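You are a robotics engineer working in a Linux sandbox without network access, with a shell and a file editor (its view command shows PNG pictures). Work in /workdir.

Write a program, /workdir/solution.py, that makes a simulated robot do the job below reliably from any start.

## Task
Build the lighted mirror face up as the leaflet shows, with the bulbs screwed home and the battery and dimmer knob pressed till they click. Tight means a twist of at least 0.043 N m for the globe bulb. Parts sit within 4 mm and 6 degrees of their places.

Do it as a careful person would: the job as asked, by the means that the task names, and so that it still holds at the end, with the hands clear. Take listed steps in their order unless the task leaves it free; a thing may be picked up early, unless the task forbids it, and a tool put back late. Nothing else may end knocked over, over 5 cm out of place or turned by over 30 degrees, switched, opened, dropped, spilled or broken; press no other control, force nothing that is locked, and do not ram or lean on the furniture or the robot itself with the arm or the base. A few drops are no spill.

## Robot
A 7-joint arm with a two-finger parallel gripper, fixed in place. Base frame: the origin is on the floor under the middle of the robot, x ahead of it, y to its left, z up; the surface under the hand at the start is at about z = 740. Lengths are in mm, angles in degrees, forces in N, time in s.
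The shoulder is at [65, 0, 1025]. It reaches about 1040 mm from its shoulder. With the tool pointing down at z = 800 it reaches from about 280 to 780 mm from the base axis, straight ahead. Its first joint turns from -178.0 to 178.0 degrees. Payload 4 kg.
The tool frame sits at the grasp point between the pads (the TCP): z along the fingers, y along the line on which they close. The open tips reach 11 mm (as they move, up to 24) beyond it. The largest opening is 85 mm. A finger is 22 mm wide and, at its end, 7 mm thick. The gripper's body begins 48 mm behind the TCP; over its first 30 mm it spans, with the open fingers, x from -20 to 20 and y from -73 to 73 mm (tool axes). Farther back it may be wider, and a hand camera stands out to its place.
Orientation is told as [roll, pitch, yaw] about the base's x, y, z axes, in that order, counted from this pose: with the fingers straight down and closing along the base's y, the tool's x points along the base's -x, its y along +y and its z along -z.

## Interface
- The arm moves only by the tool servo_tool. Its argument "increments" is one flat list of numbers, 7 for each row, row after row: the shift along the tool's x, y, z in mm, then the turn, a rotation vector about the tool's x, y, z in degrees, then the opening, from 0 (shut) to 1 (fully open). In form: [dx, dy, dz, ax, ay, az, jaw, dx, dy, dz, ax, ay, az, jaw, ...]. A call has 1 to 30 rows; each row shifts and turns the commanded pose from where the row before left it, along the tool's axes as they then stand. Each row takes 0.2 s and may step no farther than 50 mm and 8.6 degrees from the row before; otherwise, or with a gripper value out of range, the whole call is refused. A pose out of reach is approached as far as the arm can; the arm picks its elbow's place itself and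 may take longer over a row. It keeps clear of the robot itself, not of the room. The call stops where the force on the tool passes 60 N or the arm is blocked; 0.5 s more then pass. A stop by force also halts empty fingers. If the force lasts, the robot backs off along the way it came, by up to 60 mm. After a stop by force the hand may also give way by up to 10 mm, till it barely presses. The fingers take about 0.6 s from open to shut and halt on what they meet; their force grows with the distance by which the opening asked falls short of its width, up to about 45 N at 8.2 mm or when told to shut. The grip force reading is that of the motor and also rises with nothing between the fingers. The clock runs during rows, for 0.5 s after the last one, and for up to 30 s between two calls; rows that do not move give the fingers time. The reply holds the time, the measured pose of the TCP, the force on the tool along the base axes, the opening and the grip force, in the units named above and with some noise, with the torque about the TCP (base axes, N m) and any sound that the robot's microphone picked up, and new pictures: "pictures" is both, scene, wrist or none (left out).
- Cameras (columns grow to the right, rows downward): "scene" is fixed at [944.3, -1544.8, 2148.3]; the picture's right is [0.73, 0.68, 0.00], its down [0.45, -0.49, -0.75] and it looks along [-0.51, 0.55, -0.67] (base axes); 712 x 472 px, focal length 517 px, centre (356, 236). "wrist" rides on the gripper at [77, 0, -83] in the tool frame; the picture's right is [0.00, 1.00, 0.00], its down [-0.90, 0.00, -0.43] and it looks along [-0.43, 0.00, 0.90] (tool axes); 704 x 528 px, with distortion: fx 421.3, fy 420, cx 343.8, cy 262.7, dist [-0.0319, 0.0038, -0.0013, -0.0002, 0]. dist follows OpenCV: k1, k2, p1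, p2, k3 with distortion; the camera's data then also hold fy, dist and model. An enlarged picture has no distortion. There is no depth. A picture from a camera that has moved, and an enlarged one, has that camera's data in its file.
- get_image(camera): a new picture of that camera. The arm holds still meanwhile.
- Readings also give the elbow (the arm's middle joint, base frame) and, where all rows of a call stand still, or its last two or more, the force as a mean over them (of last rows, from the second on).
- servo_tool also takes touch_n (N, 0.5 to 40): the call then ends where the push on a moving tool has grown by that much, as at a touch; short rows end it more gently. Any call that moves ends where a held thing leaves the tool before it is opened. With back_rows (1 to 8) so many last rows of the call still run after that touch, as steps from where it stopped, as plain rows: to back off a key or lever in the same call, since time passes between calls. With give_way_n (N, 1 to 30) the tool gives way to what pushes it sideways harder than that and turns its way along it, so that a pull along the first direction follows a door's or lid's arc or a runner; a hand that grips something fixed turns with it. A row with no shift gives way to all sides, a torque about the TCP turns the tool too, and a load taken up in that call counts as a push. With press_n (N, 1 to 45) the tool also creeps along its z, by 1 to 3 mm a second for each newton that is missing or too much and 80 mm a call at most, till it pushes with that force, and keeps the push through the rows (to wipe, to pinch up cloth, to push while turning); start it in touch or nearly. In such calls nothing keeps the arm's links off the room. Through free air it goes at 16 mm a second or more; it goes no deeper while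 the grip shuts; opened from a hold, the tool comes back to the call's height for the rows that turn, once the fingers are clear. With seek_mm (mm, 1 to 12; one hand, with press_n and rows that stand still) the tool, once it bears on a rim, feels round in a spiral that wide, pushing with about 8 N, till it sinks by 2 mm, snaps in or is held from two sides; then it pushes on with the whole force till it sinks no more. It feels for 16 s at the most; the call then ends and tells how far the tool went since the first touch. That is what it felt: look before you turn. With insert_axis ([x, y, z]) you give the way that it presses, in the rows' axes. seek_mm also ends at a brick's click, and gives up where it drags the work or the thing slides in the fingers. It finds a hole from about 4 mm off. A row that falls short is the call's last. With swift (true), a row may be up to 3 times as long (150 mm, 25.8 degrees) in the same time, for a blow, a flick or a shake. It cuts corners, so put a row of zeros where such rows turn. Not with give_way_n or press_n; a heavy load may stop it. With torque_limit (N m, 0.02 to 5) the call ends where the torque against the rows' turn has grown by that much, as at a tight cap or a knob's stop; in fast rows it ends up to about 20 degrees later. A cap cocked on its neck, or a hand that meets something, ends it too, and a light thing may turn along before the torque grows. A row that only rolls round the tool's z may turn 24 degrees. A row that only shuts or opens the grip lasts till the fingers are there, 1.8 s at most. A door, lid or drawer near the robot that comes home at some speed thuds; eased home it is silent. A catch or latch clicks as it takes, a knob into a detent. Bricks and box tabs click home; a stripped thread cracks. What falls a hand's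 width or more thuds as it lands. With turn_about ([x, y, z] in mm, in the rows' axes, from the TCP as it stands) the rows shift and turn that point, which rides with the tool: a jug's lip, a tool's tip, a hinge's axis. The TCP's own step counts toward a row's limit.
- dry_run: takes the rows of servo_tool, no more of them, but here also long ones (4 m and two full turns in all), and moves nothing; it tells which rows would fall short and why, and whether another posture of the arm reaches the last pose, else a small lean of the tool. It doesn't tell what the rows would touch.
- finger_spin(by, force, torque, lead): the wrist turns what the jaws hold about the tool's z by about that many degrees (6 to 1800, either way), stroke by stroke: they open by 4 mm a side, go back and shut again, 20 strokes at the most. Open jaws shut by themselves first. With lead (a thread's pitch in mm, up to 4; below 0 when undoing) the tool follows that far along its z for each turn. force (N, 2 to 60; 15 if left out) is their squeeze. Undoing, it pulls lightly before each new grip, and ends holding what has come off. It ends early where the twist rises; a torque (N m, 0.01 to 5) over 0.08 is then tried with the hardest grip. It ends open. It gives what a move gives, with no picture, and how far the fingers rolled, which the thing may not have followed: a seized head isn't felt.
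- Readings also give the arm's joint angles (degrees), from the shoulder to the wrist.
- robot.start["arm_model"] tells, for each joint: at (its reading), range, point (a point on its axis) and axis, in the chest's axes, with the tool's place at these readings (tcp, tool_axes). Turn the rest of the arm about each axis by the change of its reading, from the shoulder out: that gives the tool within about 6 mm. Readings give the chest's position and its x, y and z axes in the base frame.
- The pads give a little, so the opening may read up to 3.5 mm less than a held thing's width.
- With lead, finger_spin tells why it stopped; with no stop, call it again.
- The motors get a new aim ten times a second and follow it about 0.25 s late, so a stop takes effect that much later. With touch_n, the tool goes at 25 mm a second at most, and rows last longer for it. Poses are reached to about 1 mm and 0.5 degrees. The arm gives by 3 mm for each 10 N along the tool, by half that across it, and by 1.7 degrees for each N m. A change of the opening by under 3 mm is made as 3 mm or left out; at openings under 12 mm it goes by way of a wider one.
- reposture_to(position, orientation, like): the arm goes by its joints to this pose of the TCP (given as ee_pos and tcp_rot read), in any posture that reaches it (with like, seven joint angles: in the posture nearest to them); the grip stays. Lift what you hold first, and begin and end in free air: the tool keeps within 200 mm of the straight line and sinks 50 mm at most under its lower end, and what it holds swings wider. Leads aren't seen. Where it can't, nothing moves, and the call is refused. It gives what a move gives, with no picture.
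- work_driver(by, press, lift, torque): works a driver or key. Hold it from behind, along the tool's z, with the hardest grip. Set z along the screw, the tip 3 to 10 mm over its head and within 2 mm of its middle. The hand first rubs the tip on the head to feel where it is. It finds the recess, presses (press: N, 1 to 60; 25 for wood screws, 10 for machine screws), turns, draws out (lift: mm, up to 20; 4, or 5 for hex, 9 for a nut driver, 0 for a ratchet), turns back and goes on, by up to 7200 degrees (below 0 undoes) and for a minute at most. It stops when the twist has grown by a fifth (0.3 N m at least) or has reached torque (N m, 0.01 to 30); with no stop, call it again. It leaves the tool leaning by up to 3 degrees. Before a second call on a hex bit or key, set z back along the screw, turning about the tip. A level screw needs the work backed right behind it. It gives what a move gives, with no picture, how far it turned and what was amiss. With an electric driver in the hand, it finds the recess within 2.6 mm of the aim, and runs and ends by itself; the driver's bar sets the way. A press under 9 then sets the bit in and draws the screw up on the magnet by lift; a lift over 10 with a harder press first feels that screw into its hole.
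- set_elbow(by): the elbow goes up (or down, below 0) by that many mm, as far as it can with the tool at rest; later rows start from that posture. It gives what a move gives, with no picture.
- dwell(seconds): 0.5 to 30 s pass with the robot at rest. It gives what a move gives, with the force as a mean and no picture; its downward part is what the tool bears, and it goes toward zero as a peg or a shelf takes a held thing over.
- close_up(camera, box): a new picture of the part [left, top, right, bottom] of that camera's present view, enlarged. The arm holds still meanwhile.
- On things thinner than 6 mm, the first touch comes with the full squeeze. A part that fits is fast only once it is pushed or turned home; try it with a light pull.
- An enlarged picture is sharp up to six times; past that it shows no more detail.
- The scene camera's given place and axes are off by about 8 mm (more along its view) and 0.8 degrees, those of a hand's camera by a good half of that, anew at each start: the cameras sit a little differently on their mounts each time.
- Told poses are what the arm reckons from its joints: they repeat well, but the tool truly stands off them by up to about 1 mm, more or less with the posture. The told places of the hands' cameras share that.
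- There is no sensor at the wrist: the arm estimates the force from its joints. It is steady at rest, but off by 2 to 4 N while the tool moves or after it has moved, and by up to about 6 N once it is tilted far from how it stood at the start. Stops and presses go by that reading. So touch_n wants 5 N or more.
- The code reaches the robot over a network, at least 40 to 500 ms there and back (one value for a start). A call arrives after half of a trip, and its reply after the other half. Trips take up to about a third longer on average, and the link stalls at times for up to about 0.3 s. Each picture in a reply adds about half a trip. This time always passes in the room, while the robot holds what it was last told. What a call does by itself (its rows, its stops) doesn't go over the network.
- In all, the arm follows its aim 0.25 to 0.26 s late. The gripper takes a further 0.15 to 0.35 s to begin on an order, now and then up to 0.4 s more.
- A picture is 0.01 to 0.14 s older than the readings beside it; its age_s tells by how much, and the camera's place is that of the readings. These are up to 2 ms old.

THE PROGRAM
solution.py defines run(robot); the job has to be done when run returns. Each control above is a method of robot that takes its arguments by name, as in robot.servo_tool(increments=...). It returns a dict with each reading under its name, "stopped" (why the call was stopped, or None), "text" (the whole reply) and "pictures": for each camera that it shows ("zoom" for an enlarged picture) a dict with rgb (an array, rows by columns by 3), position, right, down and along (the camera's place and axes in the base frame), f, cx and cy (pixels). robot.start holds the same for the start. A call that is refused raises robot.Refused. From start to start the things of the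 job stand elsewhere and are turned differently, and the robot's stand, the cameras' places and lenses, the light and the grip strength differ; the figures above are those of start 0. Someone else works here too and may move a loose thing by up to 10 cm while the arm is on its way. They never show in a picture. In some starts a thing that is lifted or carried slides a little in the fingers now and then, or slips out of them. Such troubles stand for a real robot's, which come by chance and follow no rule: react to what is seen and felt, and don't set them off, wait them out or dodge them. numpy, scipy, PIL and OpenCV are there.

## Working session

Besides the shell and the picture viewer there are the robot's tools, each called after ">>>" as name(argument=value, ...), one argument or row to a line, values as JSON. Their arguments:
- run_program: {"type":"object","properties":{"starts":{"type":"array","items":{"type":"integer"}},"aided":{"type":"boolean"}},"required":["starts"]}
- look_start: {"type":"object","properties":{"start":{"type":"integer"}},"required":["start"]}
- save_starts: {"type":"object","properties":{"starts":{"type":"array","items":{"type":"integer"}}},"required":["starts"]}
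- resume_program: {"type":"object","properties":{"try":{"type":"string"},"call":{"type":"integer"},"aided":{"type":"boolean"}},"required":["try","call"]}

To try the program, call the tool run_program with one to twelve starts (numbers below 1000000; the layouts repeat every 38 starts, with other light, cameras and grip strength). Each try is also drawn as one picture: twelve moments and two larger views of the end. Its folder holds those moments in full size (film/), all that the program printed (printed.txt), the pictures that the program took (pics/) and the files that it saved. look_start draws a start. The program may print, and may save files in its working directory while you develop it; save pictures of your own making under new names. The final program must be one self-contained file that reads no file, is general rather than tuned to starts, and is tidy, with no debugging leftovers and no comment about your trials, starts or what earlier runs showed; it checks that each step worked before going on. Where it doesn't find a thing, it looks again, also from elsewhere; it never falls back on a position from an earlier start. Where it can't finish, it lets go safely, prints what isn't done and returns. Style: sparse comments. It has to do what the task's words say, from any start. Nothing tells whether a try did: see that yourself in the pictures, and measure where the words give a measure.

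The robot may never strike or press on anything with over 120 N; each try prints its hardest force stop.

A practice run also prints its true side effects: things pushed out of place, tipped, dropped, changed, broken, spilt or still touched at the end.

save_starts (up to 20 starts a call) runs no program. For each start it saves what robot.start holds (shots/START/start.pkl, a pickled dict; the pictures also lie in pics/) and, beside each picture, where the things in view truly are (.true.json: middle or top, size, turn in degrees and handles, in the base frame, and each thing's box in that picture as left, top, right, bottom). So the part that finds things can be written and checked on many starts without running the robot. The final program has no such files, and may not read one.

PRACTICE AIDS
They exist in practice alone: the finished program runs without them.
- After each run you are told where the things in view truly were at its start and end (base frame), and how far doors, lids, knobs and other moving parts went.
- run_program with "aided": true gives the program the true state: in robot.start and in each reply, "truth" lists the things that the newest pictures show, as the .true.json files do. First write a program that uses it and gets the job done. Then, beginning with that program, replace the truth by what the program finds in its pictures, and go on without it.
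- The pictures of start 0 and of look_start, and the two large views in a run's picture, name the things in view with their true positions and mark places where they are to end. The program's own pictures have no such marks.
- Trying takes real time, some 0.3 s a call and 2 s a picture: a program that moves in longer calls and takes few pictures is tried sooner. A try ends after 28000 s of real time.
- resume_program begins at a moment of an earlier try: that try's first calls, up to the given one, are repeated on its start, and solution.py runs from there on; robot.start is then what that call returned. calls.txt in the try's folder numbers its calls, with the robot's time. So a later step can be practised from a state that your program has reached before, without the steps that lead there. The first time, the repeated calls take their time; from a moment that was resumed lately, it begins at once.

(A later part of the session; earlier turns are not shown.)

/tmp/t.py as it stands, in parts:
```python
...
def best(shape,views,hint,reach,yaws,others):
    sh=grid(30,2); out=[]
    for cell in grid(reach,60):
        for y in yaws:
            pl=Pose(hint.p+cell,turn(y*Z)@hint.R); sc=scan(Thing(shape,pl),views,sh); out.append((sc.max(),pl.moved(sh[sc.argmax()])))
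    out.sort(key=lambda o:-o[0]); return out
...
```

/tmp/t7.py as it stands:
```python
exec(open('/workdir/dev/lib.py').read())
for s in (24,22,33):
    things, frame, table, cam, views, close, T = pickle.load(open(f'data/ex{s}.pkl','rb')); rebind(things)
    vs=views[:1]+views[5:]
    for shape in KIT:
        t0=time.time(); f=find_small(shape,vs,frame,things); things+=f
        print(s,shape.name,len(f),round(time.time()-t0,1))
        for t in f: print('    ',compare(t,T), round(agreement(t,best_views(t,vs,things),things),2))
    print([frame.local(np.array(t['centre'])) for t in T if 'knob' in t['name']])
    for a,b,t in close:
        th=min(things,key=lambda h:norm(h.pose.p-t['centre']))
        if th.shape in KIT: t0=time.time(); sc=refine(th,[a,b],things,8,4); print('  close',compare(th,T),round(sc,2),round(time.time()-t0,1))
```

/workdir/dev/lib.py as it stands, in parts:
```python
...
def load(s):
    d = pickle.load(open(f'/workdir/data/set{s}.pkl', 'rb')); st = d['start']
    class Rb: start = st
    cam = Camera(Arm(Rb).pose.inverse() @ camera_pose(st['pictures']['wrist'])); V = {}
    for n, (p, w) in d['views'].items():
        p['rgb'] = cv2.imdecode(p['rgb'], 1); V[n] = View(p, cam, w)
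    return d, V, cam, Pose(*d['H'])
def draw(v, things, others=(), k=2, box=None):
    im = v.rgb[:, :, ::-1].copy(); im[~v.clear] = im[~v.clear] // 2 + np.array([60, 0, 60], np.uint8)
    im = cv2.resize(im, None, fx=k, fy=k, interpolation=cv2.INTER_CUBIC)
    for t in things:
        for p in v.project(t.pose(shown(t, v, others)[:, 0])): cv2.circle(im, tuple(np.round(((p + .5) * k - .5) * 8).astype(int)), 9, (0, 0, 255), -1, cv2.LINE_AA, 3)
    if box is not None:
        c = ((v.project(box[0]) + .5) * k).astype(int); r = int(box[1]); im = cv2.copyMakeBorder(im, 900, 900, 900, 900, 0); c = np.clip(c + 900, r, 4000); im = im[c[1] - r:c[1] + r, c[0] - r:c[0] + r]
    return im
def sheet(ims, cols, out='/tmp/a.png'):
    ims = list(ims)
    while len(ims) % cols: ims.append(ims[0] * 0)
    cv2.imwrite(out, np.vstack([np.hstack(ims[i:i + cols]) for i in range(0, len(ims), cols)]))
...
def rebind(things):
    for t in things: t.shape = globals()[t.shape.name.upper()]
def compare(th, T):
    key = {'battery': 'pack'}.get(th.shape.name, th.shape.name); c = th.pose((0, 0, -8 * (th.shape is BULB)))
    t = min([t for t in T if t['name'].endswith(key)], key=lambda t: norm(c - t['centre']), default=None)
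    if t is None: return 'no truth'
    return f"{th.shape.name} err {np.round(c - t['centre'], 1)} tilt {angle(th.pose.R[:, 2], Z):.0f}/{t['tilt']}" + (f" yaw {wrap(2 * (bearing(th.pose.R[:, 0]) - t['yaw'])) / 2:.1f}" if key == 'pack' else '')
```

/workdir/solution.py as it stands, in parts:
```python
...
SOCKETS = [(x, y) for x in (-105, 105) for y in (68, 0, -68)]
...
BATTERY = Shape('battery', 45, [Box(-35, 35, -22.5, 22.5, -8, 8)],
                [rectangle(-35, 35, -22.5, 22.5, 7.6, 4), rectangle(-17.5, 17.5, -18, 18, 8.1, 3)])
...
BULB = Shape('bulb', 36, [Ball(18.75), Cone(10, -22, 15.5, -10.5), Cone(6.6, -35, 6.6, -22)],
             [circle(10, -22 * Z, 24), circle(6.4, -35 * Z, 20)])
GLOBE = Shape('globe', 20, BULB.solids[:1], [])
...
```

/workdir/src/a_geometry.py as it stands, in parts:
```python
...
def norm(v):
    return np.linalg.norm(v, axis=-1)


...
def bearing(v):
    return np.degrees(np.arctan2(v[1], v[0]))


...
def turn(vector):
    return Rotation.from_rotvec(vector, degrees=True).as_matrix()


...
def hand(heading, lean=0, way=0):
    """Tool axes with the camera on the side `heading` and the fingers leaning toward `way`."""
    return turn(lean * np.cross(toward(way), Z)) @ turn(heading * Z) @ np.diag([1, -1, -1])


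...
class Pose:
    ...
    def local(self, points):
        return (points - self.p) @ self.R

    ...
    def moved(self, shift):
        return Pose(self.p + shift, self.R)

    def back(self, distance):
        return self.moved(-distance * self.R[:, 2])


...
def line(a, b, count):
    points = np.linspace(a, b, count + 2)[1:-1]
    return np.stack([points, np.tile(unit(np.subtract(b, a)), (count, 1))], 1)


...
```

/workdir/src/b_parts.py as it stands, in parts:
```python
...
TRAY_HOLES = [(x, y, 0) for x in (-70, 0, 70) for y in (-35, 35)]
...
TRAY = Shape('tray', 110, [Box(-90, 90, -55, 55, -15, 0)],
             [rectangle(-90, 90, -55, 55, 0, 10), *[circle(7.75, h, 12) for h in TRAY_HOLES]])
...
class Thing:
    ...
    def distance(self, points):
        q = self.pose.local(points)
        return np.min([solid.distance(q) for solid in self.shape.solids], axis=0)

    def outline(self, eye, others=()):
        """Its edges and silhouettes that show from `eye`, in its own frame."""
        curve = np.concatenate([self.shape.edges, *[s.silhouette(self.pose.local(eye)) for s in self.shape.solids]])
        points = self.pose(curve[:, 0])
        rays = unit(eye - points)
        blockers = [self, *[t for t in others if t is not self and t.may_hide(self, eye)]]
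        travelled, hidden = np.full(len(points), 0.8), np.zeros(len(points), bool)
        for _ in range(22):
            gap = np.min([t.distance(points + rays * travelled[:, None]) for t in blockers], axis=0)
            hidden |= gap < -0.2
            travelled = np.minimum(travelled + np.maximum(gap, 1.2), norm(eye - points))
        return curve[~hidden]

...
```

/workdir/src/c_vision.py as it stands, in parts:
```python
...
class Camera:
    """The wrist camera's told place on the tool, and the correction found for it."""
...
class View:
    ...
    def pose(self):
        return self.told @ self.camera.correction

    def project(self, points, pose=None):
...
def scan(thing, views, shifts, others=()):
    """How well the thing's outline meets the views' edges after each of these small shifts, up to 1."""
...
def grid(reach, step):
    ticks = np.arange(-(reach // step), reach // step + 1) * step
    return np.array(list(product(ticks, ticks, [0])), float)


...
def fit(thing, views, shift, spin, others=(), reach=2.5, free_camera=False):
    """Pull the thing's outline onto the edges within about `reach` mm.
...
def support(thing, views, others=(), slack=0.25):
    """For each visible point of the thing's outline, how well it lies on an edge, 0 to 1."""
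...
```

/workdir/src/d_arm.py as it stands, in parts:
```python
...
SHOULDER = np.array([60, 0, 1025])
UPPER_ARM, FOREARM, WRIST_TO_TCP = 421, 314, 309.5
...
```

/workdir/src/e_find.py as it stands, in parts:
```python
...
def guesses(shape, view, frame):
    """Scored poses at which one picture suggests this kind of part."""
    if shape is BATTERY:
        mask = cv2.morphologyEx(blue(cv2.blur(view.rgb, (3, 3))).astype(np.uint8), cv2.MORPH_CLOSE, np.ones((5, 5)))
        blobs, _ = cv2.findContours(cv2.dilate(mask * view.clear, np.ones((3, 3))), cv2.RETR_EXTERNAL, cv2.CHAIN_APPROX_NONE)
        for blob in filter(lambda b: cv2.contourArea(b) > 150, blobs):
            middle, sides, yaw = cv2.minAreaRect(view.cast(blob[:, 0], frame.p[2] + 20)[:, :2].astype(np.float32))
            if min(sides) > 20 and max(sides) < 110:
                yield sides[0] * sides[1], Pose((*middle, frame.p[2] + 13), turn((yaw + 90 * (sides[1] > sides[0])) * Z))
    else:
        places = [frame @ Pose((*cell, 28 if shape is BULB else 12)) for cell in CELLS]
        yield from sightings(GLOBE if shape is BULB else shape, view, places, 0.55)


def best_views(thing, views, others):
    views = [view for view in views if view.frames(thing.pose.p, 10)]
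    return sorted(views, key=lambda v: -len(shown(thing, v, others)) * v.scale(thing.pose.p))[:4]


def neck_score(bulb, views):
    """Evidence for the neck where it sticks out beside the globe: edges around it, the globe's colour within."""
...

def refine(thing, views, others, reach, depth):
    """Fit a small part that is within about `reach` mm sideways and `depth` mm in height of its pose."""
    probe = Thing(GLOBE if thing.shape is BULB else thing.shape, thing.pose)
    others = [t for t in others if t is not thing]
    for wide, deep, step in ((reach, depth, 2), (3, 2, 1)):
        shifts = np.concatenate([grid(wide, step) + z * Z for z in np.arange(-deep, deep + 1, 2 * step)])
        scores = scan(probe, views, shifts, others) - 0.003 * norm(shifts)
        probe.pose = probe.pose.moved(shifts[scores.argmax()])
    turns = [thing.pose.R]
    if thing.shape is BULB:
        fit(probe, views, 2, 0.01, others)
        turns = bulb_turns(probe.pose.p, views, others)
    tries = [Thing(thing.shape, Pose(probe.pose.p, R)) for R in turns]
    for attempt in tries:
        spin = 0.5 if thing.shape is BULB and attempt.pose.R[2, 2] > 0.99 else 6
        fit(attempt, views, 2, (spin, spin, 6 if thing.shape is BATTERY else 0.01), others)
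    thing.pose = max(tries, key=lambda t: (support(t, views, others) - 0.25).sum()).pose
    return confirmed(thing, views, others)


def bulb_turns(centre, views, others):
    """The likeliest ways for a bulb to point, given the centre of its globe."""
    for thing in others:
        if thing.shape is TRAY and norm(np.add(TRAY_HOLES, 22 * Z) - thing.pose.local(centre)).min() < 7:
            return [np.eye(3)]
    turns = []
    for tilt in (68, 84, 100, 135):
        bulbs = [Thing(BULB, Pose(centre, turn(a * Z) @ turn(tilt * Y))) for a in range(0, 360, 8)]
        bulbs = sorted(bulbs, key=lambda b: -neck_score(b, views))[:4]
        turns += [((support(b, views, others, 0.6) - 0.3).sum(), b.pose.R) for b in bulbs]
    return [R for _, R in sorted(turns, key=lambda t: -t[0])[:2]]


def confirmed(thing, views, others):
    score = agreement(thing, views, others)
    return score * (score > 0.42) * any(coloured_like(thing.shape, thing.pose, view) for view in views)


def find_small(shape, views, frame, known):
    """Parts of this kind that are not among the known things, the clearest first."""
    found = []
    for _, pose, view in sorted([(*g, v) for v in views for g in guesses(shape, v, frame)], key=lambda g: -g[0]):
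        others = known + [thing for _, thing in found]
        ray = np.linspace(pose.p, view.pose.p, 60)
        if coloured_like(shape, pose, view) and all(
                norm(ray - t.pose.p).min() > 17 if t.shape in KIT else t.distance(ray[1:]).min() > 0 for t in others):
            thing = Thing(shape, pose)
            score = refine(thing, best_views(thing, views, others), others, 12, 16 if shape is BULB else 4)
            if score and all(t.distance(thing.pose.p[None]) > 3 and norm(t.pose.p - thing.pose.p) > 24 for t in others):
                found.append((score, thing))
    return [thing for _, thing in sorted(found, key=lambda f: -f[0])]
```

```bash
cd /workdir && cat > /tmp/t9.py <<'EOF'
exec(open('/workdir/dev/lib.py').read())
things, frame, table, cam, views, close, T = pickle.load(open(f'data/ex33.pkl','rb')); rebind(things)
vs=views[:1]+views[5:]; f=find_small(BULB,vs,frame,things); ims=[]
for t in f[-2:]:
    bv=best_views(t,vs,things+f); print(compare(t,T),t.pose.p,len(bv))
    ims+=[draw(v,[t],things,k=4,box=(t.pose.p,220)) for v in bv]
    g=Thing(GLOBE,t.pose); print(fit(g,bv,2,.01,things), g.pose.p)
    for tilt in (68,84,100,135):
        bulbs = [Thing(BULB, Pose(g.pose.p, turn(a * Z) @ turn(tilt * Y))) for a in range(0, 360, 8)]
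        print(tilt,[(round(bearing(b.pose.R[:,2])),round(float(neck_score(b,bv)),1),round(float((support(b, bv, things, 0.6) - 0.3).sum()))) for b in sorted(bulbs, key=lambda b: -neck_score(b, bv))[:4]])
sheet(ims,4)
EOF
python /tmp/t9.py
```

```text
bulb err [ 1.4  0.8 -2.8] tilt 60/100 [588.37 215.33 767.17] 4
0.4566880916688018 [588.87 215.74 767.3 ]
68 [(-152, -9.9, 53), (32, -15.9, 51), (-144, -15.9, 49), (-160, -18.3, 43)]
84 [(40, -32.8, 31), (32, -33.3, 34), (128, -34.5, 23), (48, -35.1, 33)]
100 [(-16, -29.9, 21), (8, -30.3, 16), (16, -30.3, 18), (0, -30.8, 15)]
135 [(16, -12.6, 32), (32, -13.1, 23), (8, -13.5, 22), (24, -13.9, 27)]
bulb err [ 1.  -0.   0.6] tilt 60/95 [538.45 400.64 769.55] 4
0.4532501122201316 [538.46 400.69 769.45]
68 [(-160, -9.2, 36), (136, -9.9, 20), (-152, -11.2, 33), (144, -13.0, 22)]
84 [(128, 5.8, 19), (120, 2.8, 26), (136, -0.4, 23), (144, -8.3, 24)]
100 [(112, -4.7, 15), (120, -9.1, 15), (104, -9.4, 18), (144, -10.2, 22)]
135 [(88, -2.3, 16), (96, -2.9, 20), (104, -3.4, 19), (112, -4.6, 14)]
```

View /tmp/a.png

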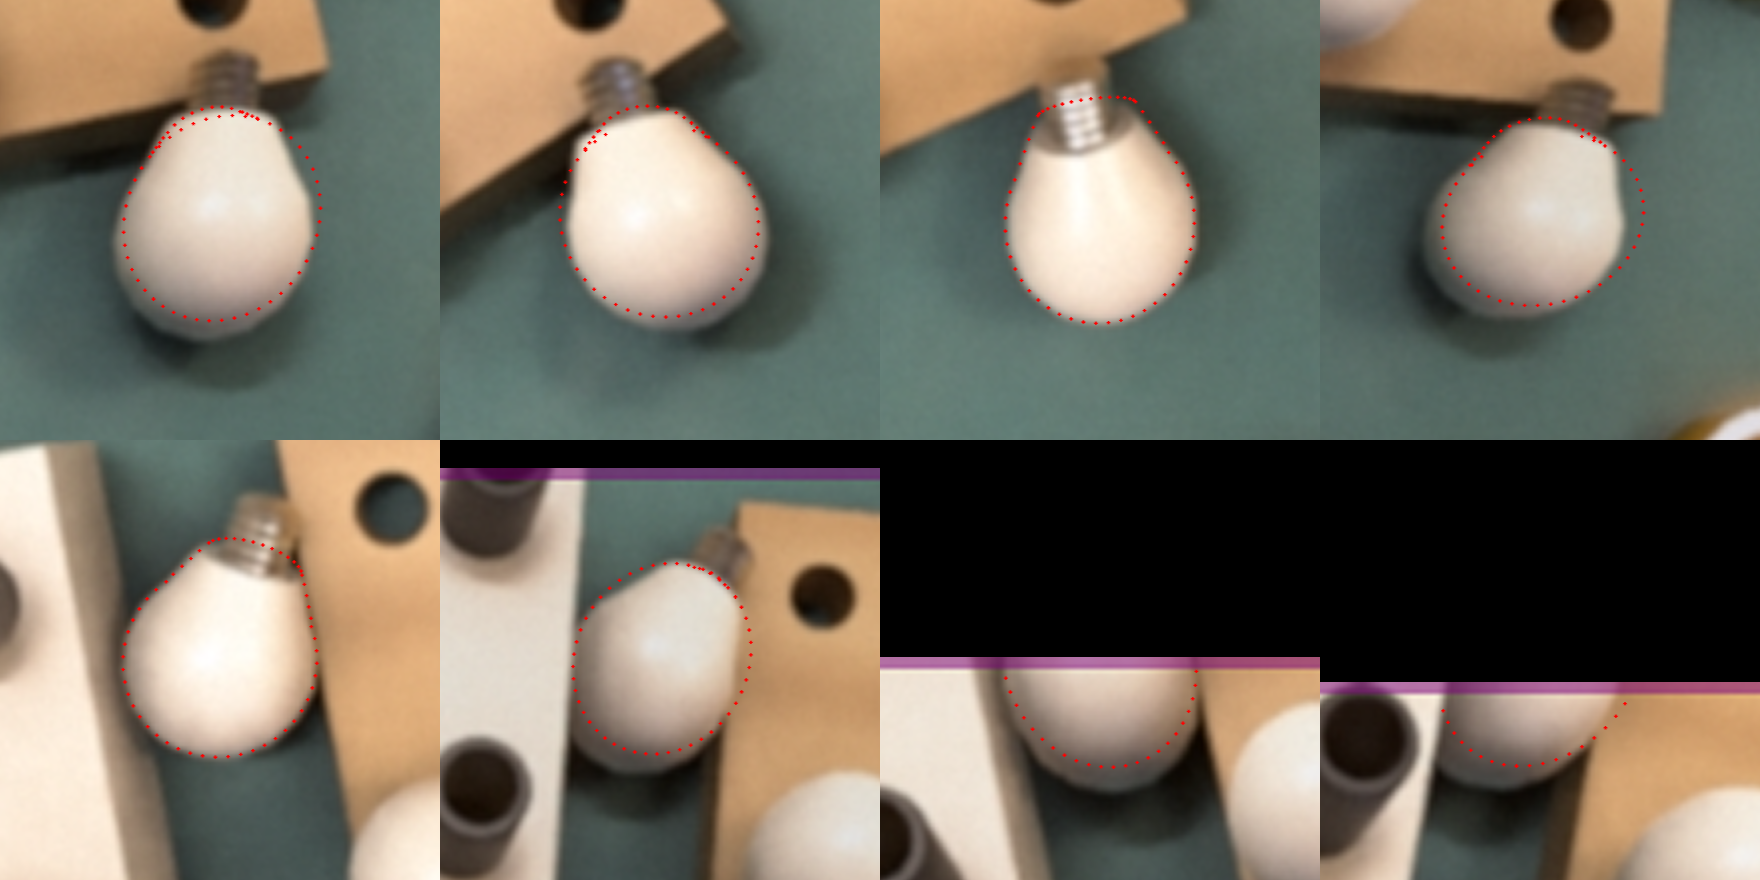

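```bash
cd /workdir && python - <<'EOF'
s=open('src/e_find.py').read()
a=s.index('def refine('); b=s.index('def bulb_turns')
s=s[:a]+'''def evidence(thing, views, others, slack=0.25):
    return (support(thing, views, others, slack) - 0.3).sum()


def refine(thing, views, others, reach, depth):
    """Fit a small part that is within about `reach` mm sideways and `depth` mm in height of its pose."""
    others, shifts = [t for t in others if t is not thing], grid(reach, 1)
    tries = [Thing(GLOBE if thing.shape is BULB else thing.shape, thing.pose.moved(z * Z)) for z in range(-depth, depth + 1, 3)]
    for attempt in tries:
        attempt.pose = attempt.pose.moved(shifts[(scan(attempt, views, shifts, others) - 0.003 * norm(shifts)).argmax()])
    tries = sorted(tries, key=lambda t: -evidence(t, views, others, 1))[:2]
    if thing.shape is BULB:
        centre = max(tries, key=lambda t: fit(t, views, 2, 0.01, others)).pose.p
        tries = [Thing(BULB, Pose(centre, R)) for R in bulb_turns(centre, views, others)]
    for attempt in tries:
        spin = 0.5 if thing.shape is BULB and attempt.pose.R[2, 2] > 0.99 else 6
        fit(attempt, views, 2, (spin, spin, 6 if thing.shape is BATTERY else 0.01), others)
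    thing.pose = max(tries, key=lambda t: evidence(t, views, others)).pose
    return confirmed(thing, views, others)


'''+s[b:]
s=s.replace("turns += [((support(b, views, others, 0.6) - 0.3).sum(), b.pose.R) for b in bulbs]","turns += [(evidence(b, views, others, 0.6), b.pose.R) for b in bulbs]")
s=s.replace("others, 12, 16 if shape is BULB else 4)","others, 14, 15 if shape is BULB else 3)").replace("28 if shape is BULB else 12","31 if shape is BULB else 12")
open('src/e_find.py','w').write(s)
EOF
sed -i 's/things,8,4)/things,8,3)/' /tmp/t7.py; python /tmp/t7.py | grep -v "ring err.* [0-2]/0"
```

```text
24 battery 1 0.6
     battery err [ 0.5 -0.1 -0.4] tilt 1/0 yaw -0.0 0.92
24 bulb 6 9.6
     bulb err [-0.1  0.2 -0.5] tilt 69/68 0.9
     bulb err [-0.2  0.1 -0.5] tilt 69/68 0.89
     bulb err [-0.1  0.3 -0.6] tilt 68/68 0.86
     bulb err [-0.3  0.6 -0.4] tilt 0/0 0.82
     bulb err [-0.1  0.7 -0.7] tilt 0/0 0.8
     bulb err [-0.5  0.4 -0.1] tilt 0/0 0.79
24 ring 6 4.4
24 knob 1 2.2
     knob err [-0.   0.6 -0.8] tilt 2/0 0.7
[array([-121.41, -171.43,   14.49])]
  close bulb err [-0.2  0.2 -1.1] tilt 68/68 0.89 0.7
  close bulb err [-0.4  0.4 -1.1] tilt 68/68 0.84 0.7
  close bulb err [-0.3  0.5 -0.2] tilt 0/0 0.92 0.4
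  close bulb err [-0.4 -0.2 -1.5] tilt 67/68 0.95 1.0
  close battery err [ 0.4 -0.4 -0.5] tilt 1/0 yaw -0.1 0.9 0.5
  close knob err [ 0.   0.6 -0.1] tilt 1/0 0.75 0.5
22 battery 1 0.7
     battery err [ 1.7 -0.  -1.3] tilt 0/0 yaw 0.4 0.93
22 bulb 6 9.9
     bulb err [ 2.4 -0.1 -1.5] tilt 66/68 0.87
     bulb err [ 1.2  0.2 -1. ] tilt 0/0 0.82
     bulb err [ 1.5 -0.1 -0.4] tilt 69/67 0.82
     bulb err [ 2.4  0.1 -1.1] tilt 67/67 0.82
     bulb err [ 1.2  0.2 -0.7] tilt 0/0 0.79
     bulb err [ 1.8 -0.5 -0.8] tilt 0/0 0.72
22 ring 6 6.7
     ring err [ 2.4 -0.1 -1.3] tilt 3/0 0.76
     ring err [ 1.4  0.1 -0.8] tilt 12/11 0.67
     ring err [ 2.  -0.  -1.5] tilt 12/11 0.66
22 knob 1 2.4
     knob err [ 1.3  0.3 -2.4] tilt 1/0 0.74
[array([-181.98, -183.12,   15.12])]
  close bulb err [ 1.  -0.  -1.3] tilt 67/67 0.92 0.7
  close bulb err [ 0.8  0.1 -1. ] tilt 0/0 0.88 0.3
  close ring err [ 0.8 -0.  -1.5] tilt 13/11 0.69 0.3
  close bulb err [ 0.7  0.3 -0.5] tilt 0/0 0.92 0.3
  close bulb err [ 1.5 -0.3 -1.7] tilt 69/68 0.89 0.7
  close bulb err [ 1.8  0.2 -0.8] tilt 68/67 0.91 0.7
  close ring err [ 1.3 -0.2 -1.3] tilt 12/11 0.75 0.3
  close battery err [ 1.  -0.2 -1.5] tilt 0/0 yaw 0.5 0.92 0.4
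  close knob err [ 0.7  0.4 -1.2] tilt 1/0 0.83 0.3
33 battery 1 0.4
     battery err [ 0.1  0.3 -1.6] tilt 1/0 yaw 0.3 0.94
33 bulb 7 10.1
     bulb err [ 1.5 -0.1 -2.3] tilt 80/80 0.87
     bulb err [ 1.   0.8 -2.2] tilt 70/68 0.86
     bulb err [ 0.1  0.2 -1.5] tilt 96/95 0.82
     bulb err [ 0.1 -0.2 -1.4] tilt 0/0 0.74
     bulb err [ 0.6  0.6 -1.4] tilt 0/0 0.73
     bulb err [-241.3  210.7   -5.9] tilt 85/95 0.56
     bulb err [ 1.4  0.8 -2.8] tilt 60/100 0.48
33 ring 6 4.4
     ring err [ 1.   0.3 -2.4] tilt 12/10 0.62
33 knob 1 2.2
     knob err [ 0.   0.7 -1.2] tilt 5/0 0.66
[array([-136.64, -141.61,   14.89])]
  close bulb err [ 0.7 -0.3 -1.2] tilt 83/80 0.85 0.6
  close bulb err [-0.   0.1 -2.2] tilt 101/100 0.83 0.7
  close bulb err [-0.  -0.4 -1.6] tilt 0/0 0.88 0.3
  close ring err [ 1.1  0.  -1.5] tilt 13/10 0.64 0.3
  close bulb err [ 0.7  0.6 -2.6] tilt 65/68 0.87 0.6
  close bulb err [-0.2 -0.2 -1.6] tilt 95/95 0.87 1.0
  close battery err [ 0.2 -0.1 -1.7] tilt 1/0 yaw 0.2 0.93 0.3
  close knob err [ 0.3  0.5 -1.3] tilt 2/0 0.72 0.3
```

```bash
cd /workdir && python - <<'EOF'
s=open('src/e_find.py').read()
a=s.index('def refine('); b=s.index('def confirmed')
s=s[:a]+'''def best_fit(shape, poses, views, others, reach):
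    """Slide the shape from each of these poses onto the edges; the one that ends up best."""
    shifts, tries = grid(reach, 1), [Thing(shape, pose) for pose in poses]
    for attempt in tries:
        attempt.pose = attempt.pose.moved(shifts[(scan(attempt, views, shifts, others) - 0.003 * norm(shifts)).argmax()])
    tries = sorted(tries, key=lambda t: -evidence(t, views, others, 1))[:2]
    for attempt in tries:
        spin = 0.5 if shape in (GLOBE, BULB) and attempt.pose.R[2, 2] > 0.99 else 6
        fit(attempt, views, 2, (spin, spin, 6 if shape is BATTERY else 0.01), others)
    return max(tries, key=lambda t: evidence(t, views, others)).pose


def refine(thing, views, others, reach, depth):
    """Fit a small part that is within about `reach` mm sideways and `depth` mm in height of its pose."""
    others, poses = [t for t in others if t is not thing], [thing.pose.moved(z * Z) for z in range(-depth, depth + 1, 3)]
    if thing.shape is BULB:
        centre, reach = best_fit(GLOBE, [Pose(pose.p) for pose in poses], views, others, reach).p, 5
        poses = [Pose(centre + z * Z, R) for R in bulb_turns(centre, views, others) for z in (0, -4)]
    thing.pose = best_fit(thing.shape, poses, views, others, reach)
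    return confirmed(thing, views, others)


def bulb_turns(centre, views, others):
    """The likeliest ways for a bulb to point, given the centre of its globe."""
    for thing in others:
        if thing.shape is TRAY and norm(np.add(TRAY_HOLES, 22 * Z) - thing.pose.local(centre)).min() < 7:
            return [np.eye(3)]
    bulbs = []
    for tilt in (68, 98):
        around = [Thing(BULB, Pose(centre, turn(a * Z) @ turn(tilt * Y))) for a in range(0, 360, 8)]
        bulbs += sorted(around, key=lambda b: -neck_score(b, views))[:5]
    way = bearing(max(bulbs, key=lambda b: evidence(b, views, others, 0.6)).pose.R[:, 2])
    return [turn(way * Z) @ turn(tilt * Y) for tilt in (68, 84, 100, 120, 138)]


'''+s[b:]
s=s.replace("all(t.distance(thing.pose.p[None]) > 3 and norm(t.pose.p - thing.pose.p) > 24 for t in others)","all(thing.gap(t) > -5 and norm(t.pose.p - thing.pose.p) > 24 for t in others)")
open('src/e_find.py','w').write(s)
s=open('src/b_parts.py').read()
s=s.replace("    def outline(self","""    def gap(self, other):
        return (other.distance(self.pose(self.shape.spheres[:, :3])) - self.shape.spheres[:, 3]).min()

    def outline(self""")
open('src/b_parts.py','w').write(s)
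EOF
python /tmp/t7.py | grep "bulb"
```

```text
24 bulb 3 16.8
     bulb err [-0.1  0.2 -0.5] tilt 69/68 0.89
     bulb err [-0.1  0.1 -0.5] tilt 69/68 0.89
     bulb err [-0.2  0.4 -0.6] tilt 69/68 0.86
  close bulb err [-0.2  0.2 -1.1] tilt 68/68 0.89 0.7
  close bulb err [-0.4  0.4 -1.1] tilt 69/68 0.84 0.6
  close bulb err [-0.4 -0.2 -1.5] tilt 67/68 0.95 1.1
22 bulb 3 15.9
     bulb err [ 2.4 -0.1 -1.5] tilt 66/68 0.87
     bulb err [ 1.5 -0.1 -0.4] tilt 69/67 0.82
     bulb err [ 2.4  0.1 -1.1] tilt 67/67 0.81
  close bulb err [ 1.  -0.  -1.4] tilt 67/67 0.92 0.7
  close bulb err [ 1.4 -0.3 -1.7] tilt 69/68 0.87 0.7
  close bulb err [ 1.8  0.2 -0.8] tilt 68/67 0.91 0.7
33 bulb 4 17.3
     bulb err [ 1.5 -0.1 -2.3] tilt 80/80 0.87
     bulb err [ 0.3  0.6 -1.9] tilt 102/100 0.86
     bulb err [ 1.   0.8 -2.2] tilt 70/68 0.86
     bulb err [ 0.1  0.2 -1.5] tilt 96/95 0.82
  close bulb err [ 0.7 -0.3 -1.2] tilt 83/80 0.85 0.7
  close bulb err [-0.   0.1 -2.2] tilt 101/100 0.84 0.7
  close bulb err [ 0.7  0.6 -2.6] tilt 65/68 0.87 0.6
  close bulb err [-0.2 -0.2 -1.6] tilt 95/95 0.87 1.1
```

```bash
cd /workdir && sed -i 's/all(thing.gap(t) > -5 and norm/all((t.shape is TRAY or thing.gap(t) > -5) and norm/' src/e_find.py && cat > /tmp/t10.py <<'EOF'
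exec(open('/workdir/dev/lib.py').read())
import json
st=pickle.load(open('shots/24/start.pkl','rb')); 
for k,v in st['arm_model'].items(): print(k,v)
for s in range(38):
    T=json.load(open(f'shots/{s}/pics/000_scene.true.json')); T=T['things'] if isinstance(T,dict) else T
    h=[t for t in T if 'housing' in t['name']][0]; H=Pose((*h['centre'][:2],0),turn(h['yaw']*Z))
    st=pickle.load(open(f'shots/{s}/start.pkl','rb')); j=st['arm_model']['joints']
    print(s,h['centre'][:2],j[0]['point'],[round(norm(Pose(H((*k,850)),hand(0)).back(WRIST_TO_TCP).p-SHOULDER)) for k in SOCKETS])
EOF
python /tmp/t10.py
```

```text
at [72.25, 20.88, -0.32, 84.87, 0.13, 74.25, 107.48]
range [[-175.0, 175.0], [-126.0, 126.0], [-175.0, 175.0], [2.0, 145.0], [-175.0, 175.0], [-117.0, 117.0], [-175.0, 175.0]]
point [[60.0, 0.0, -128.4], [65.1, -1.6, 0.0], [94.0, 67.8, 196.6], [110.8, 141.1, 393.1], [164.8, 334.5, 336.6], [195.2, 431.8, 307.8], [195.0, 431.8, 140.4]]
axis [[0.0, 0.0, 1.0], [-0.9524, 0.3049, 0.0], [-0.1087, -0.3394, -0.9343], [-0.954, 0.2999, 0.002], [-0.2881, -0.9183, 0.2715], [-0.9542, 0.2993, -0.0002], [-0.0002, 0.0001, 1.0]]
slides [False, False, False, False, False, False, False]
tcp [195.0, 431.8, -1.7]
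tool_axes [[-1.0, -0.0011, -0.0002], [-0.0011, 1.0, -0.0001], [0.0002, -0.0001, -1.0]]Traceback (most recent call last):
  File "/tmp/t10.py", line 8, in <module>
    st=pickle.load(open(f'shots/{s}/start.pkl','rb')); j=st['arm_model']['joints']
                                                         ~~~~~~~~~~~~~~~^^^^^^^^^^
KeyError: 'joints'
```

```bash
cd /workdir && cat > /tmp/t10.py <<'EOF'
exec(open('/workdir/dev/lib.py').read())
import json
for s in range(38):
    T=json.load(open(f'shots/{s}/pics/000_scene.true.json')); T=T['things'] if isinstance(T,dict) else T
    h=[t for t in T if 'housing' in t['name']][0]; H=Pose((*h['centre'][:2],0),turn(h['yaw']*Z))
    st=pickle.load(open(f'shots/{s}/start.pkl','rb')); j=st['arm_model']['point']
    print(s,h['centre'][:2],h['yaw'],j[0],st['chest position'],[round(norm(Pose(H((*k,850)),hand(0)).back(WRIST_TO_TCP).p-SHOULDER)) for k in SOCKETS],[round(norm(Pose(H((k[0]+255,k[1]+35,792)),hand(0)).back(WRIST_TO_TCP).p-SHOULDER)) for k in TRAY_HOLES])
EOF
python /tmp/t10.py
```

```text
0 [330.0, 542.0] -45.0 [60.0, 0.0, -128.4] [-0.0, -0.1, 1025.0] [720, 660, 602, 662, 596, 531] [579, 649, 583, 652, 594, 662]
1 [330.0, 471.0] -45.0 [60.0, 0.0, -128.4] [0.1, -0.1, 1024.9] [655, 595, 536, 608, 542, 477] [531, 600, 541, 609, 560, 626]
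2 [365.0, 506.0] -45.0 [60.0, 0.0, -128.4] [-0.1, 0.1, 1024.9] [700, 639, 578, 656, 590, 524] [580, 649, 589, 658, 607, 673]
3 [365.0, 436.0] -45.0 [60.0, 0.0, -128.4] [0.0, -0.1, 1024.8] [638, 576, 515, 607, 541, 476] [538, 606, 554, 620, 578, 642]
4 [436.0, 506.0] -45.0 [60.0, 0.0, -128.4] [0.1, -0.1, 1024.8] [732, 668, 605, 705, 638, 572] [635, 704, 649, 717, 670, 736]
5 [360.0, 594.0] -45.0 [60.0, 0.0, -128.4] [0.1, 0.1, 1024.7] [779, 718, 659, 720, 654, 589] [637, 707, 639, 708, 647, 716]
6 [400.0, 542.0] -45.0 [60.0, 0.0, -128.4] [-0.0, -0.0, 1024.8] [747, 684, 623, 706, 639, 573] [630, 699, 638, 707, 654, 721]
7 [383.0, 476.0] -44.0 [60.0, 0.0, -128.4] [-0.1, 0.1, 1024.7] [680, 617, 555, 649, 583, 517] [578, 647, 593, 660, 615, 680]
8 [330.0, 542.0] -45.0 [60.0, 0.0, -128.4] [-0.0, 0.2, 1024.6] [720, 660, 602, 662, 596, 531] [579, 649, 583, 652, 594, 662]
9 [365.0, 506.0] -45.0 [60.0, 0.0, -128.4] [-0.1, 0.2, 1024.8] [700, 639, 578, 656, 590, 524] [580, 649, 589, 658, 607, 673]
10 [400.0, 542.0] -45.0 [60.0, 0.0, -128.4] [0.2, 0.1, 1024.9] [747, 684, 623, 706, 639, 573] [630, 699, 638, 707, 654, 721]
11 [400.0, 542.0] -45.0 [60.0, 0.0, -128.4] [-0.1, 0.0, 1024.9] [747, 684, 623, 706, 639, 573] [630, 699, 638, 707, 654, 721]
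12 [365.0, 436.0] -45.0 [60.0, 0.0, -128.4] [0.0, -0.2, 1024.9] [638, 576, 515, 607, 541, 476] [538, 606, 554, 620, 578, 642]
13 [506.0, 506.0] -45.0 [60.0, 0.0, -128.4] [-0.1, 0.0, 1024.7] [768, 702, 637, 756, 689, 623] [692, 761, 710, 777, 734, 799]
14 [365.0, 515.0] -45.0 [60.0, 0.0, -128.4] [0.0, 0.0, 1025.1] [709, 647, 587, 663, 597, 531] [586, 655, 594, 663, 611, 678]
15 [259.0, 542.0] -45.0 [60.0, 0.0, -128.4] [-0.0, 0.1, 1024.8] [699, 643, 589, 622, 558, 495] [533, 602, 530, 599, 536, 605]
16 [330.0, 612.0] -45.0 [60.0, 0.0, -128.4] [-0.2, -0.1, 1024.8] [785, 726, 669, 718, 653, 588] [631, 700, 628, 698, 634, 703]
17 [353.0, 427.0] -45.0 [60.0, 0.0, -128.4] [-0.0, 0.0, 1025.0] [625, 563, 503, 593, 527, 461] [523, 591, 539, 606, 564, 628]
18 [471.0, 471.0] -45.0 [60.0, 0.0, -128.4] [0.1, 0.1, 1024.7] [720, 655, 590, 707, 641, 575] [644, 712, 663, 730, 689, 753]
19 [436.0, 436.0] -45.0 [60.0, 0.0, -128.4] [-0.0, -0.2, 1024.8] [672, 608, 544, 659, 593, 527] [597, 664, 617, 683, 644, 708]
20 [330.0, 400.0] -45.0 [60.0, 0.0, -128.4] [0.1, 0.0, 1024.8] [592, 530, 471, 558, 493, 428] [489, 557, 507, 573, 534, 597]
21 [330.0, 612.0] -45.0 [60.0, 0.0, -128.4] [0.0, -0.2, 1024.7] [785, 726, 669, 718, 653, 588] [631, 700, 628, 698, 634, 703]
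22 [365.0, 365.0] -45.0 [60.0, 0.0, -128.4] [-0.1, 0.1, 1025.0] [577, 514, 452, 562, 496, 432] [501, 567, 525, 589, 557, 618]
23 [471.0, 471.0] -45.0 [60.0, 0.0, -128.4] [-0.0, -0.1, 1024.9] [720, 655, 590, 707, 641, 575] [644, 712, 663, 730, 689, 753]
24 [388.0, 630.0] -46.0 [60.0, 0.0, -128.4] [0.0, 0.0, 1024.9] [823, 762, 703, 763, 697, 632] [679, 749, 679, 748, 685, 754]
25 [459.0, 493.0] -46.0 [60.0, 0.0, -128.4] [0.2, -0.2, 1024.9] [733, 669, 606, 711, 644, 578] [643, 712, 658, 726, 681, 746]
26 [400.0, 612.0] -45.0 [60.0, 0.0, -128.4] [0.2, 0.2, 1024.6] [810, 748, 688, 758, 692, 626] [678, 747, 680, 750, 690, 759]
27 [420.0, 521.0] -45.0 [60.0, 0.0, -128.4] [0.1, -0.0, 1024.9] [737, 674, 612, 704, 637, 571] [632, 701, 643, 711, 662, 728]
28 [259.0, 542.0] -45.0 [60.0, 0.0, -128.4] [0.0, -0.0, 1024.8] [699, 643, 589, 622, 558, 495] [533, 602, 530, 599, 536, 605]
29 [436.0, 436.0] -45.0 [60.0, 0.0, -128.4] [-0.0, -0.2, 1024.8] [672, 608, 544, 659, 593, 527] [597, 664, 617, 683, 644, 708]
30 [330.0, 542.0] -45.0 [60.0, 0.0, -128.4] [-0.2, -0.1, 1024.8] [720, 660, 602, 662, 596, 531] [579, 649, 583, 652, 594, 662]
31 [294.0, 436.0] -45.0 [60.0, 0.0, -128.4] [-0.2, -0.1, 1024.7] [611, 551, 494, 559, 494, 429] [482, 551, 493, 560, 513, 579]
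32 [259.0, 471.0] -45.0 [60.0, 0.0, -128.4] [0.1, 0.0, 1024.6] [632, 575, 521, 565, 500, 436] [480, 549, 484, 553, 498, 565]
33 [400.0, 471.0] -45.0 [60.0, 0.0, -128.4] [0.0, 0.1, 1024.7] [685, 621, 559, 656, 589, 523] [586, 655, 601, 668, 623, 688]
34 [471.0, 471.0] -45.0 [60.0, 0.0, -128.4] [0.0, -0.1, 1025.0] [720, 655, 590, 707, 641, 575] [644, 712, 663, 730, 689, 753]
35 [283.0, 450.0] -46.0 [60.0, 0.0, -128.4] [-0.0, 0.1, 1024.8] [621, 563, 507, 561, 496, 432] [479, 549, 487, 555, 504, 570]
36 [398.0, 542.0] -46.0 [60.0, 0.0, -128.4] [0.2, -0.0, 1024.9] [747, 685, 625, 702, 636, 570] [625, 695, 632, 701, 647, 714]
37 [365.0, 436.0] -45.0 [60.0, 0.0, -128.4] [0.0, 0.0, 1024.9] [638, 576, 515, 607, 541, 476] [538, 606, 554, 620, 578, 642]
```

```bash
cd /workdir
cat > /tmp/t11.py <<'EOF'
exec(open('/workdir/dev/lib.py').read())
ims=[]
for s in (24,22,33):
    things, frame, table, cam, views, close, T = pickle.load(open(f'data/ex{s}.pkl','rb')); rebind(things)
    st=pickle.load(open(f'shots/{s}/start.pkl','rb')); sv=View(st['pictures']['scene'],Camera(Pose()),85)
    for v in (views[5],sv):
        vv,uu=np.meshgrid(np.arange(500,-700,-2.5),np.arange(-900,700,2.5),indexing='ij'); uv=v.project(frame(np.stack([uu,vv,0*uu],-1))).astype(np.float32)
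        im=cv2.remap(v.rgb[:,:,::-1],uv[...,0],uv[...,1],cv2.INTER_LINEAR)
        for u in range(-900,700,100): cv2.line(im,(int((u+900)/2.5),0),(int((u+900)/2.5),8),(0,255,255)); cv2.putText(im,str(u//100),(int((u+900)/2.5),20),0,.4,(0,255,255))
        ims.append(im)
sheet(ims[::2]+ims[1::2],3)
EOF
python /tmp/t11.py
```

```text
(no output)
```

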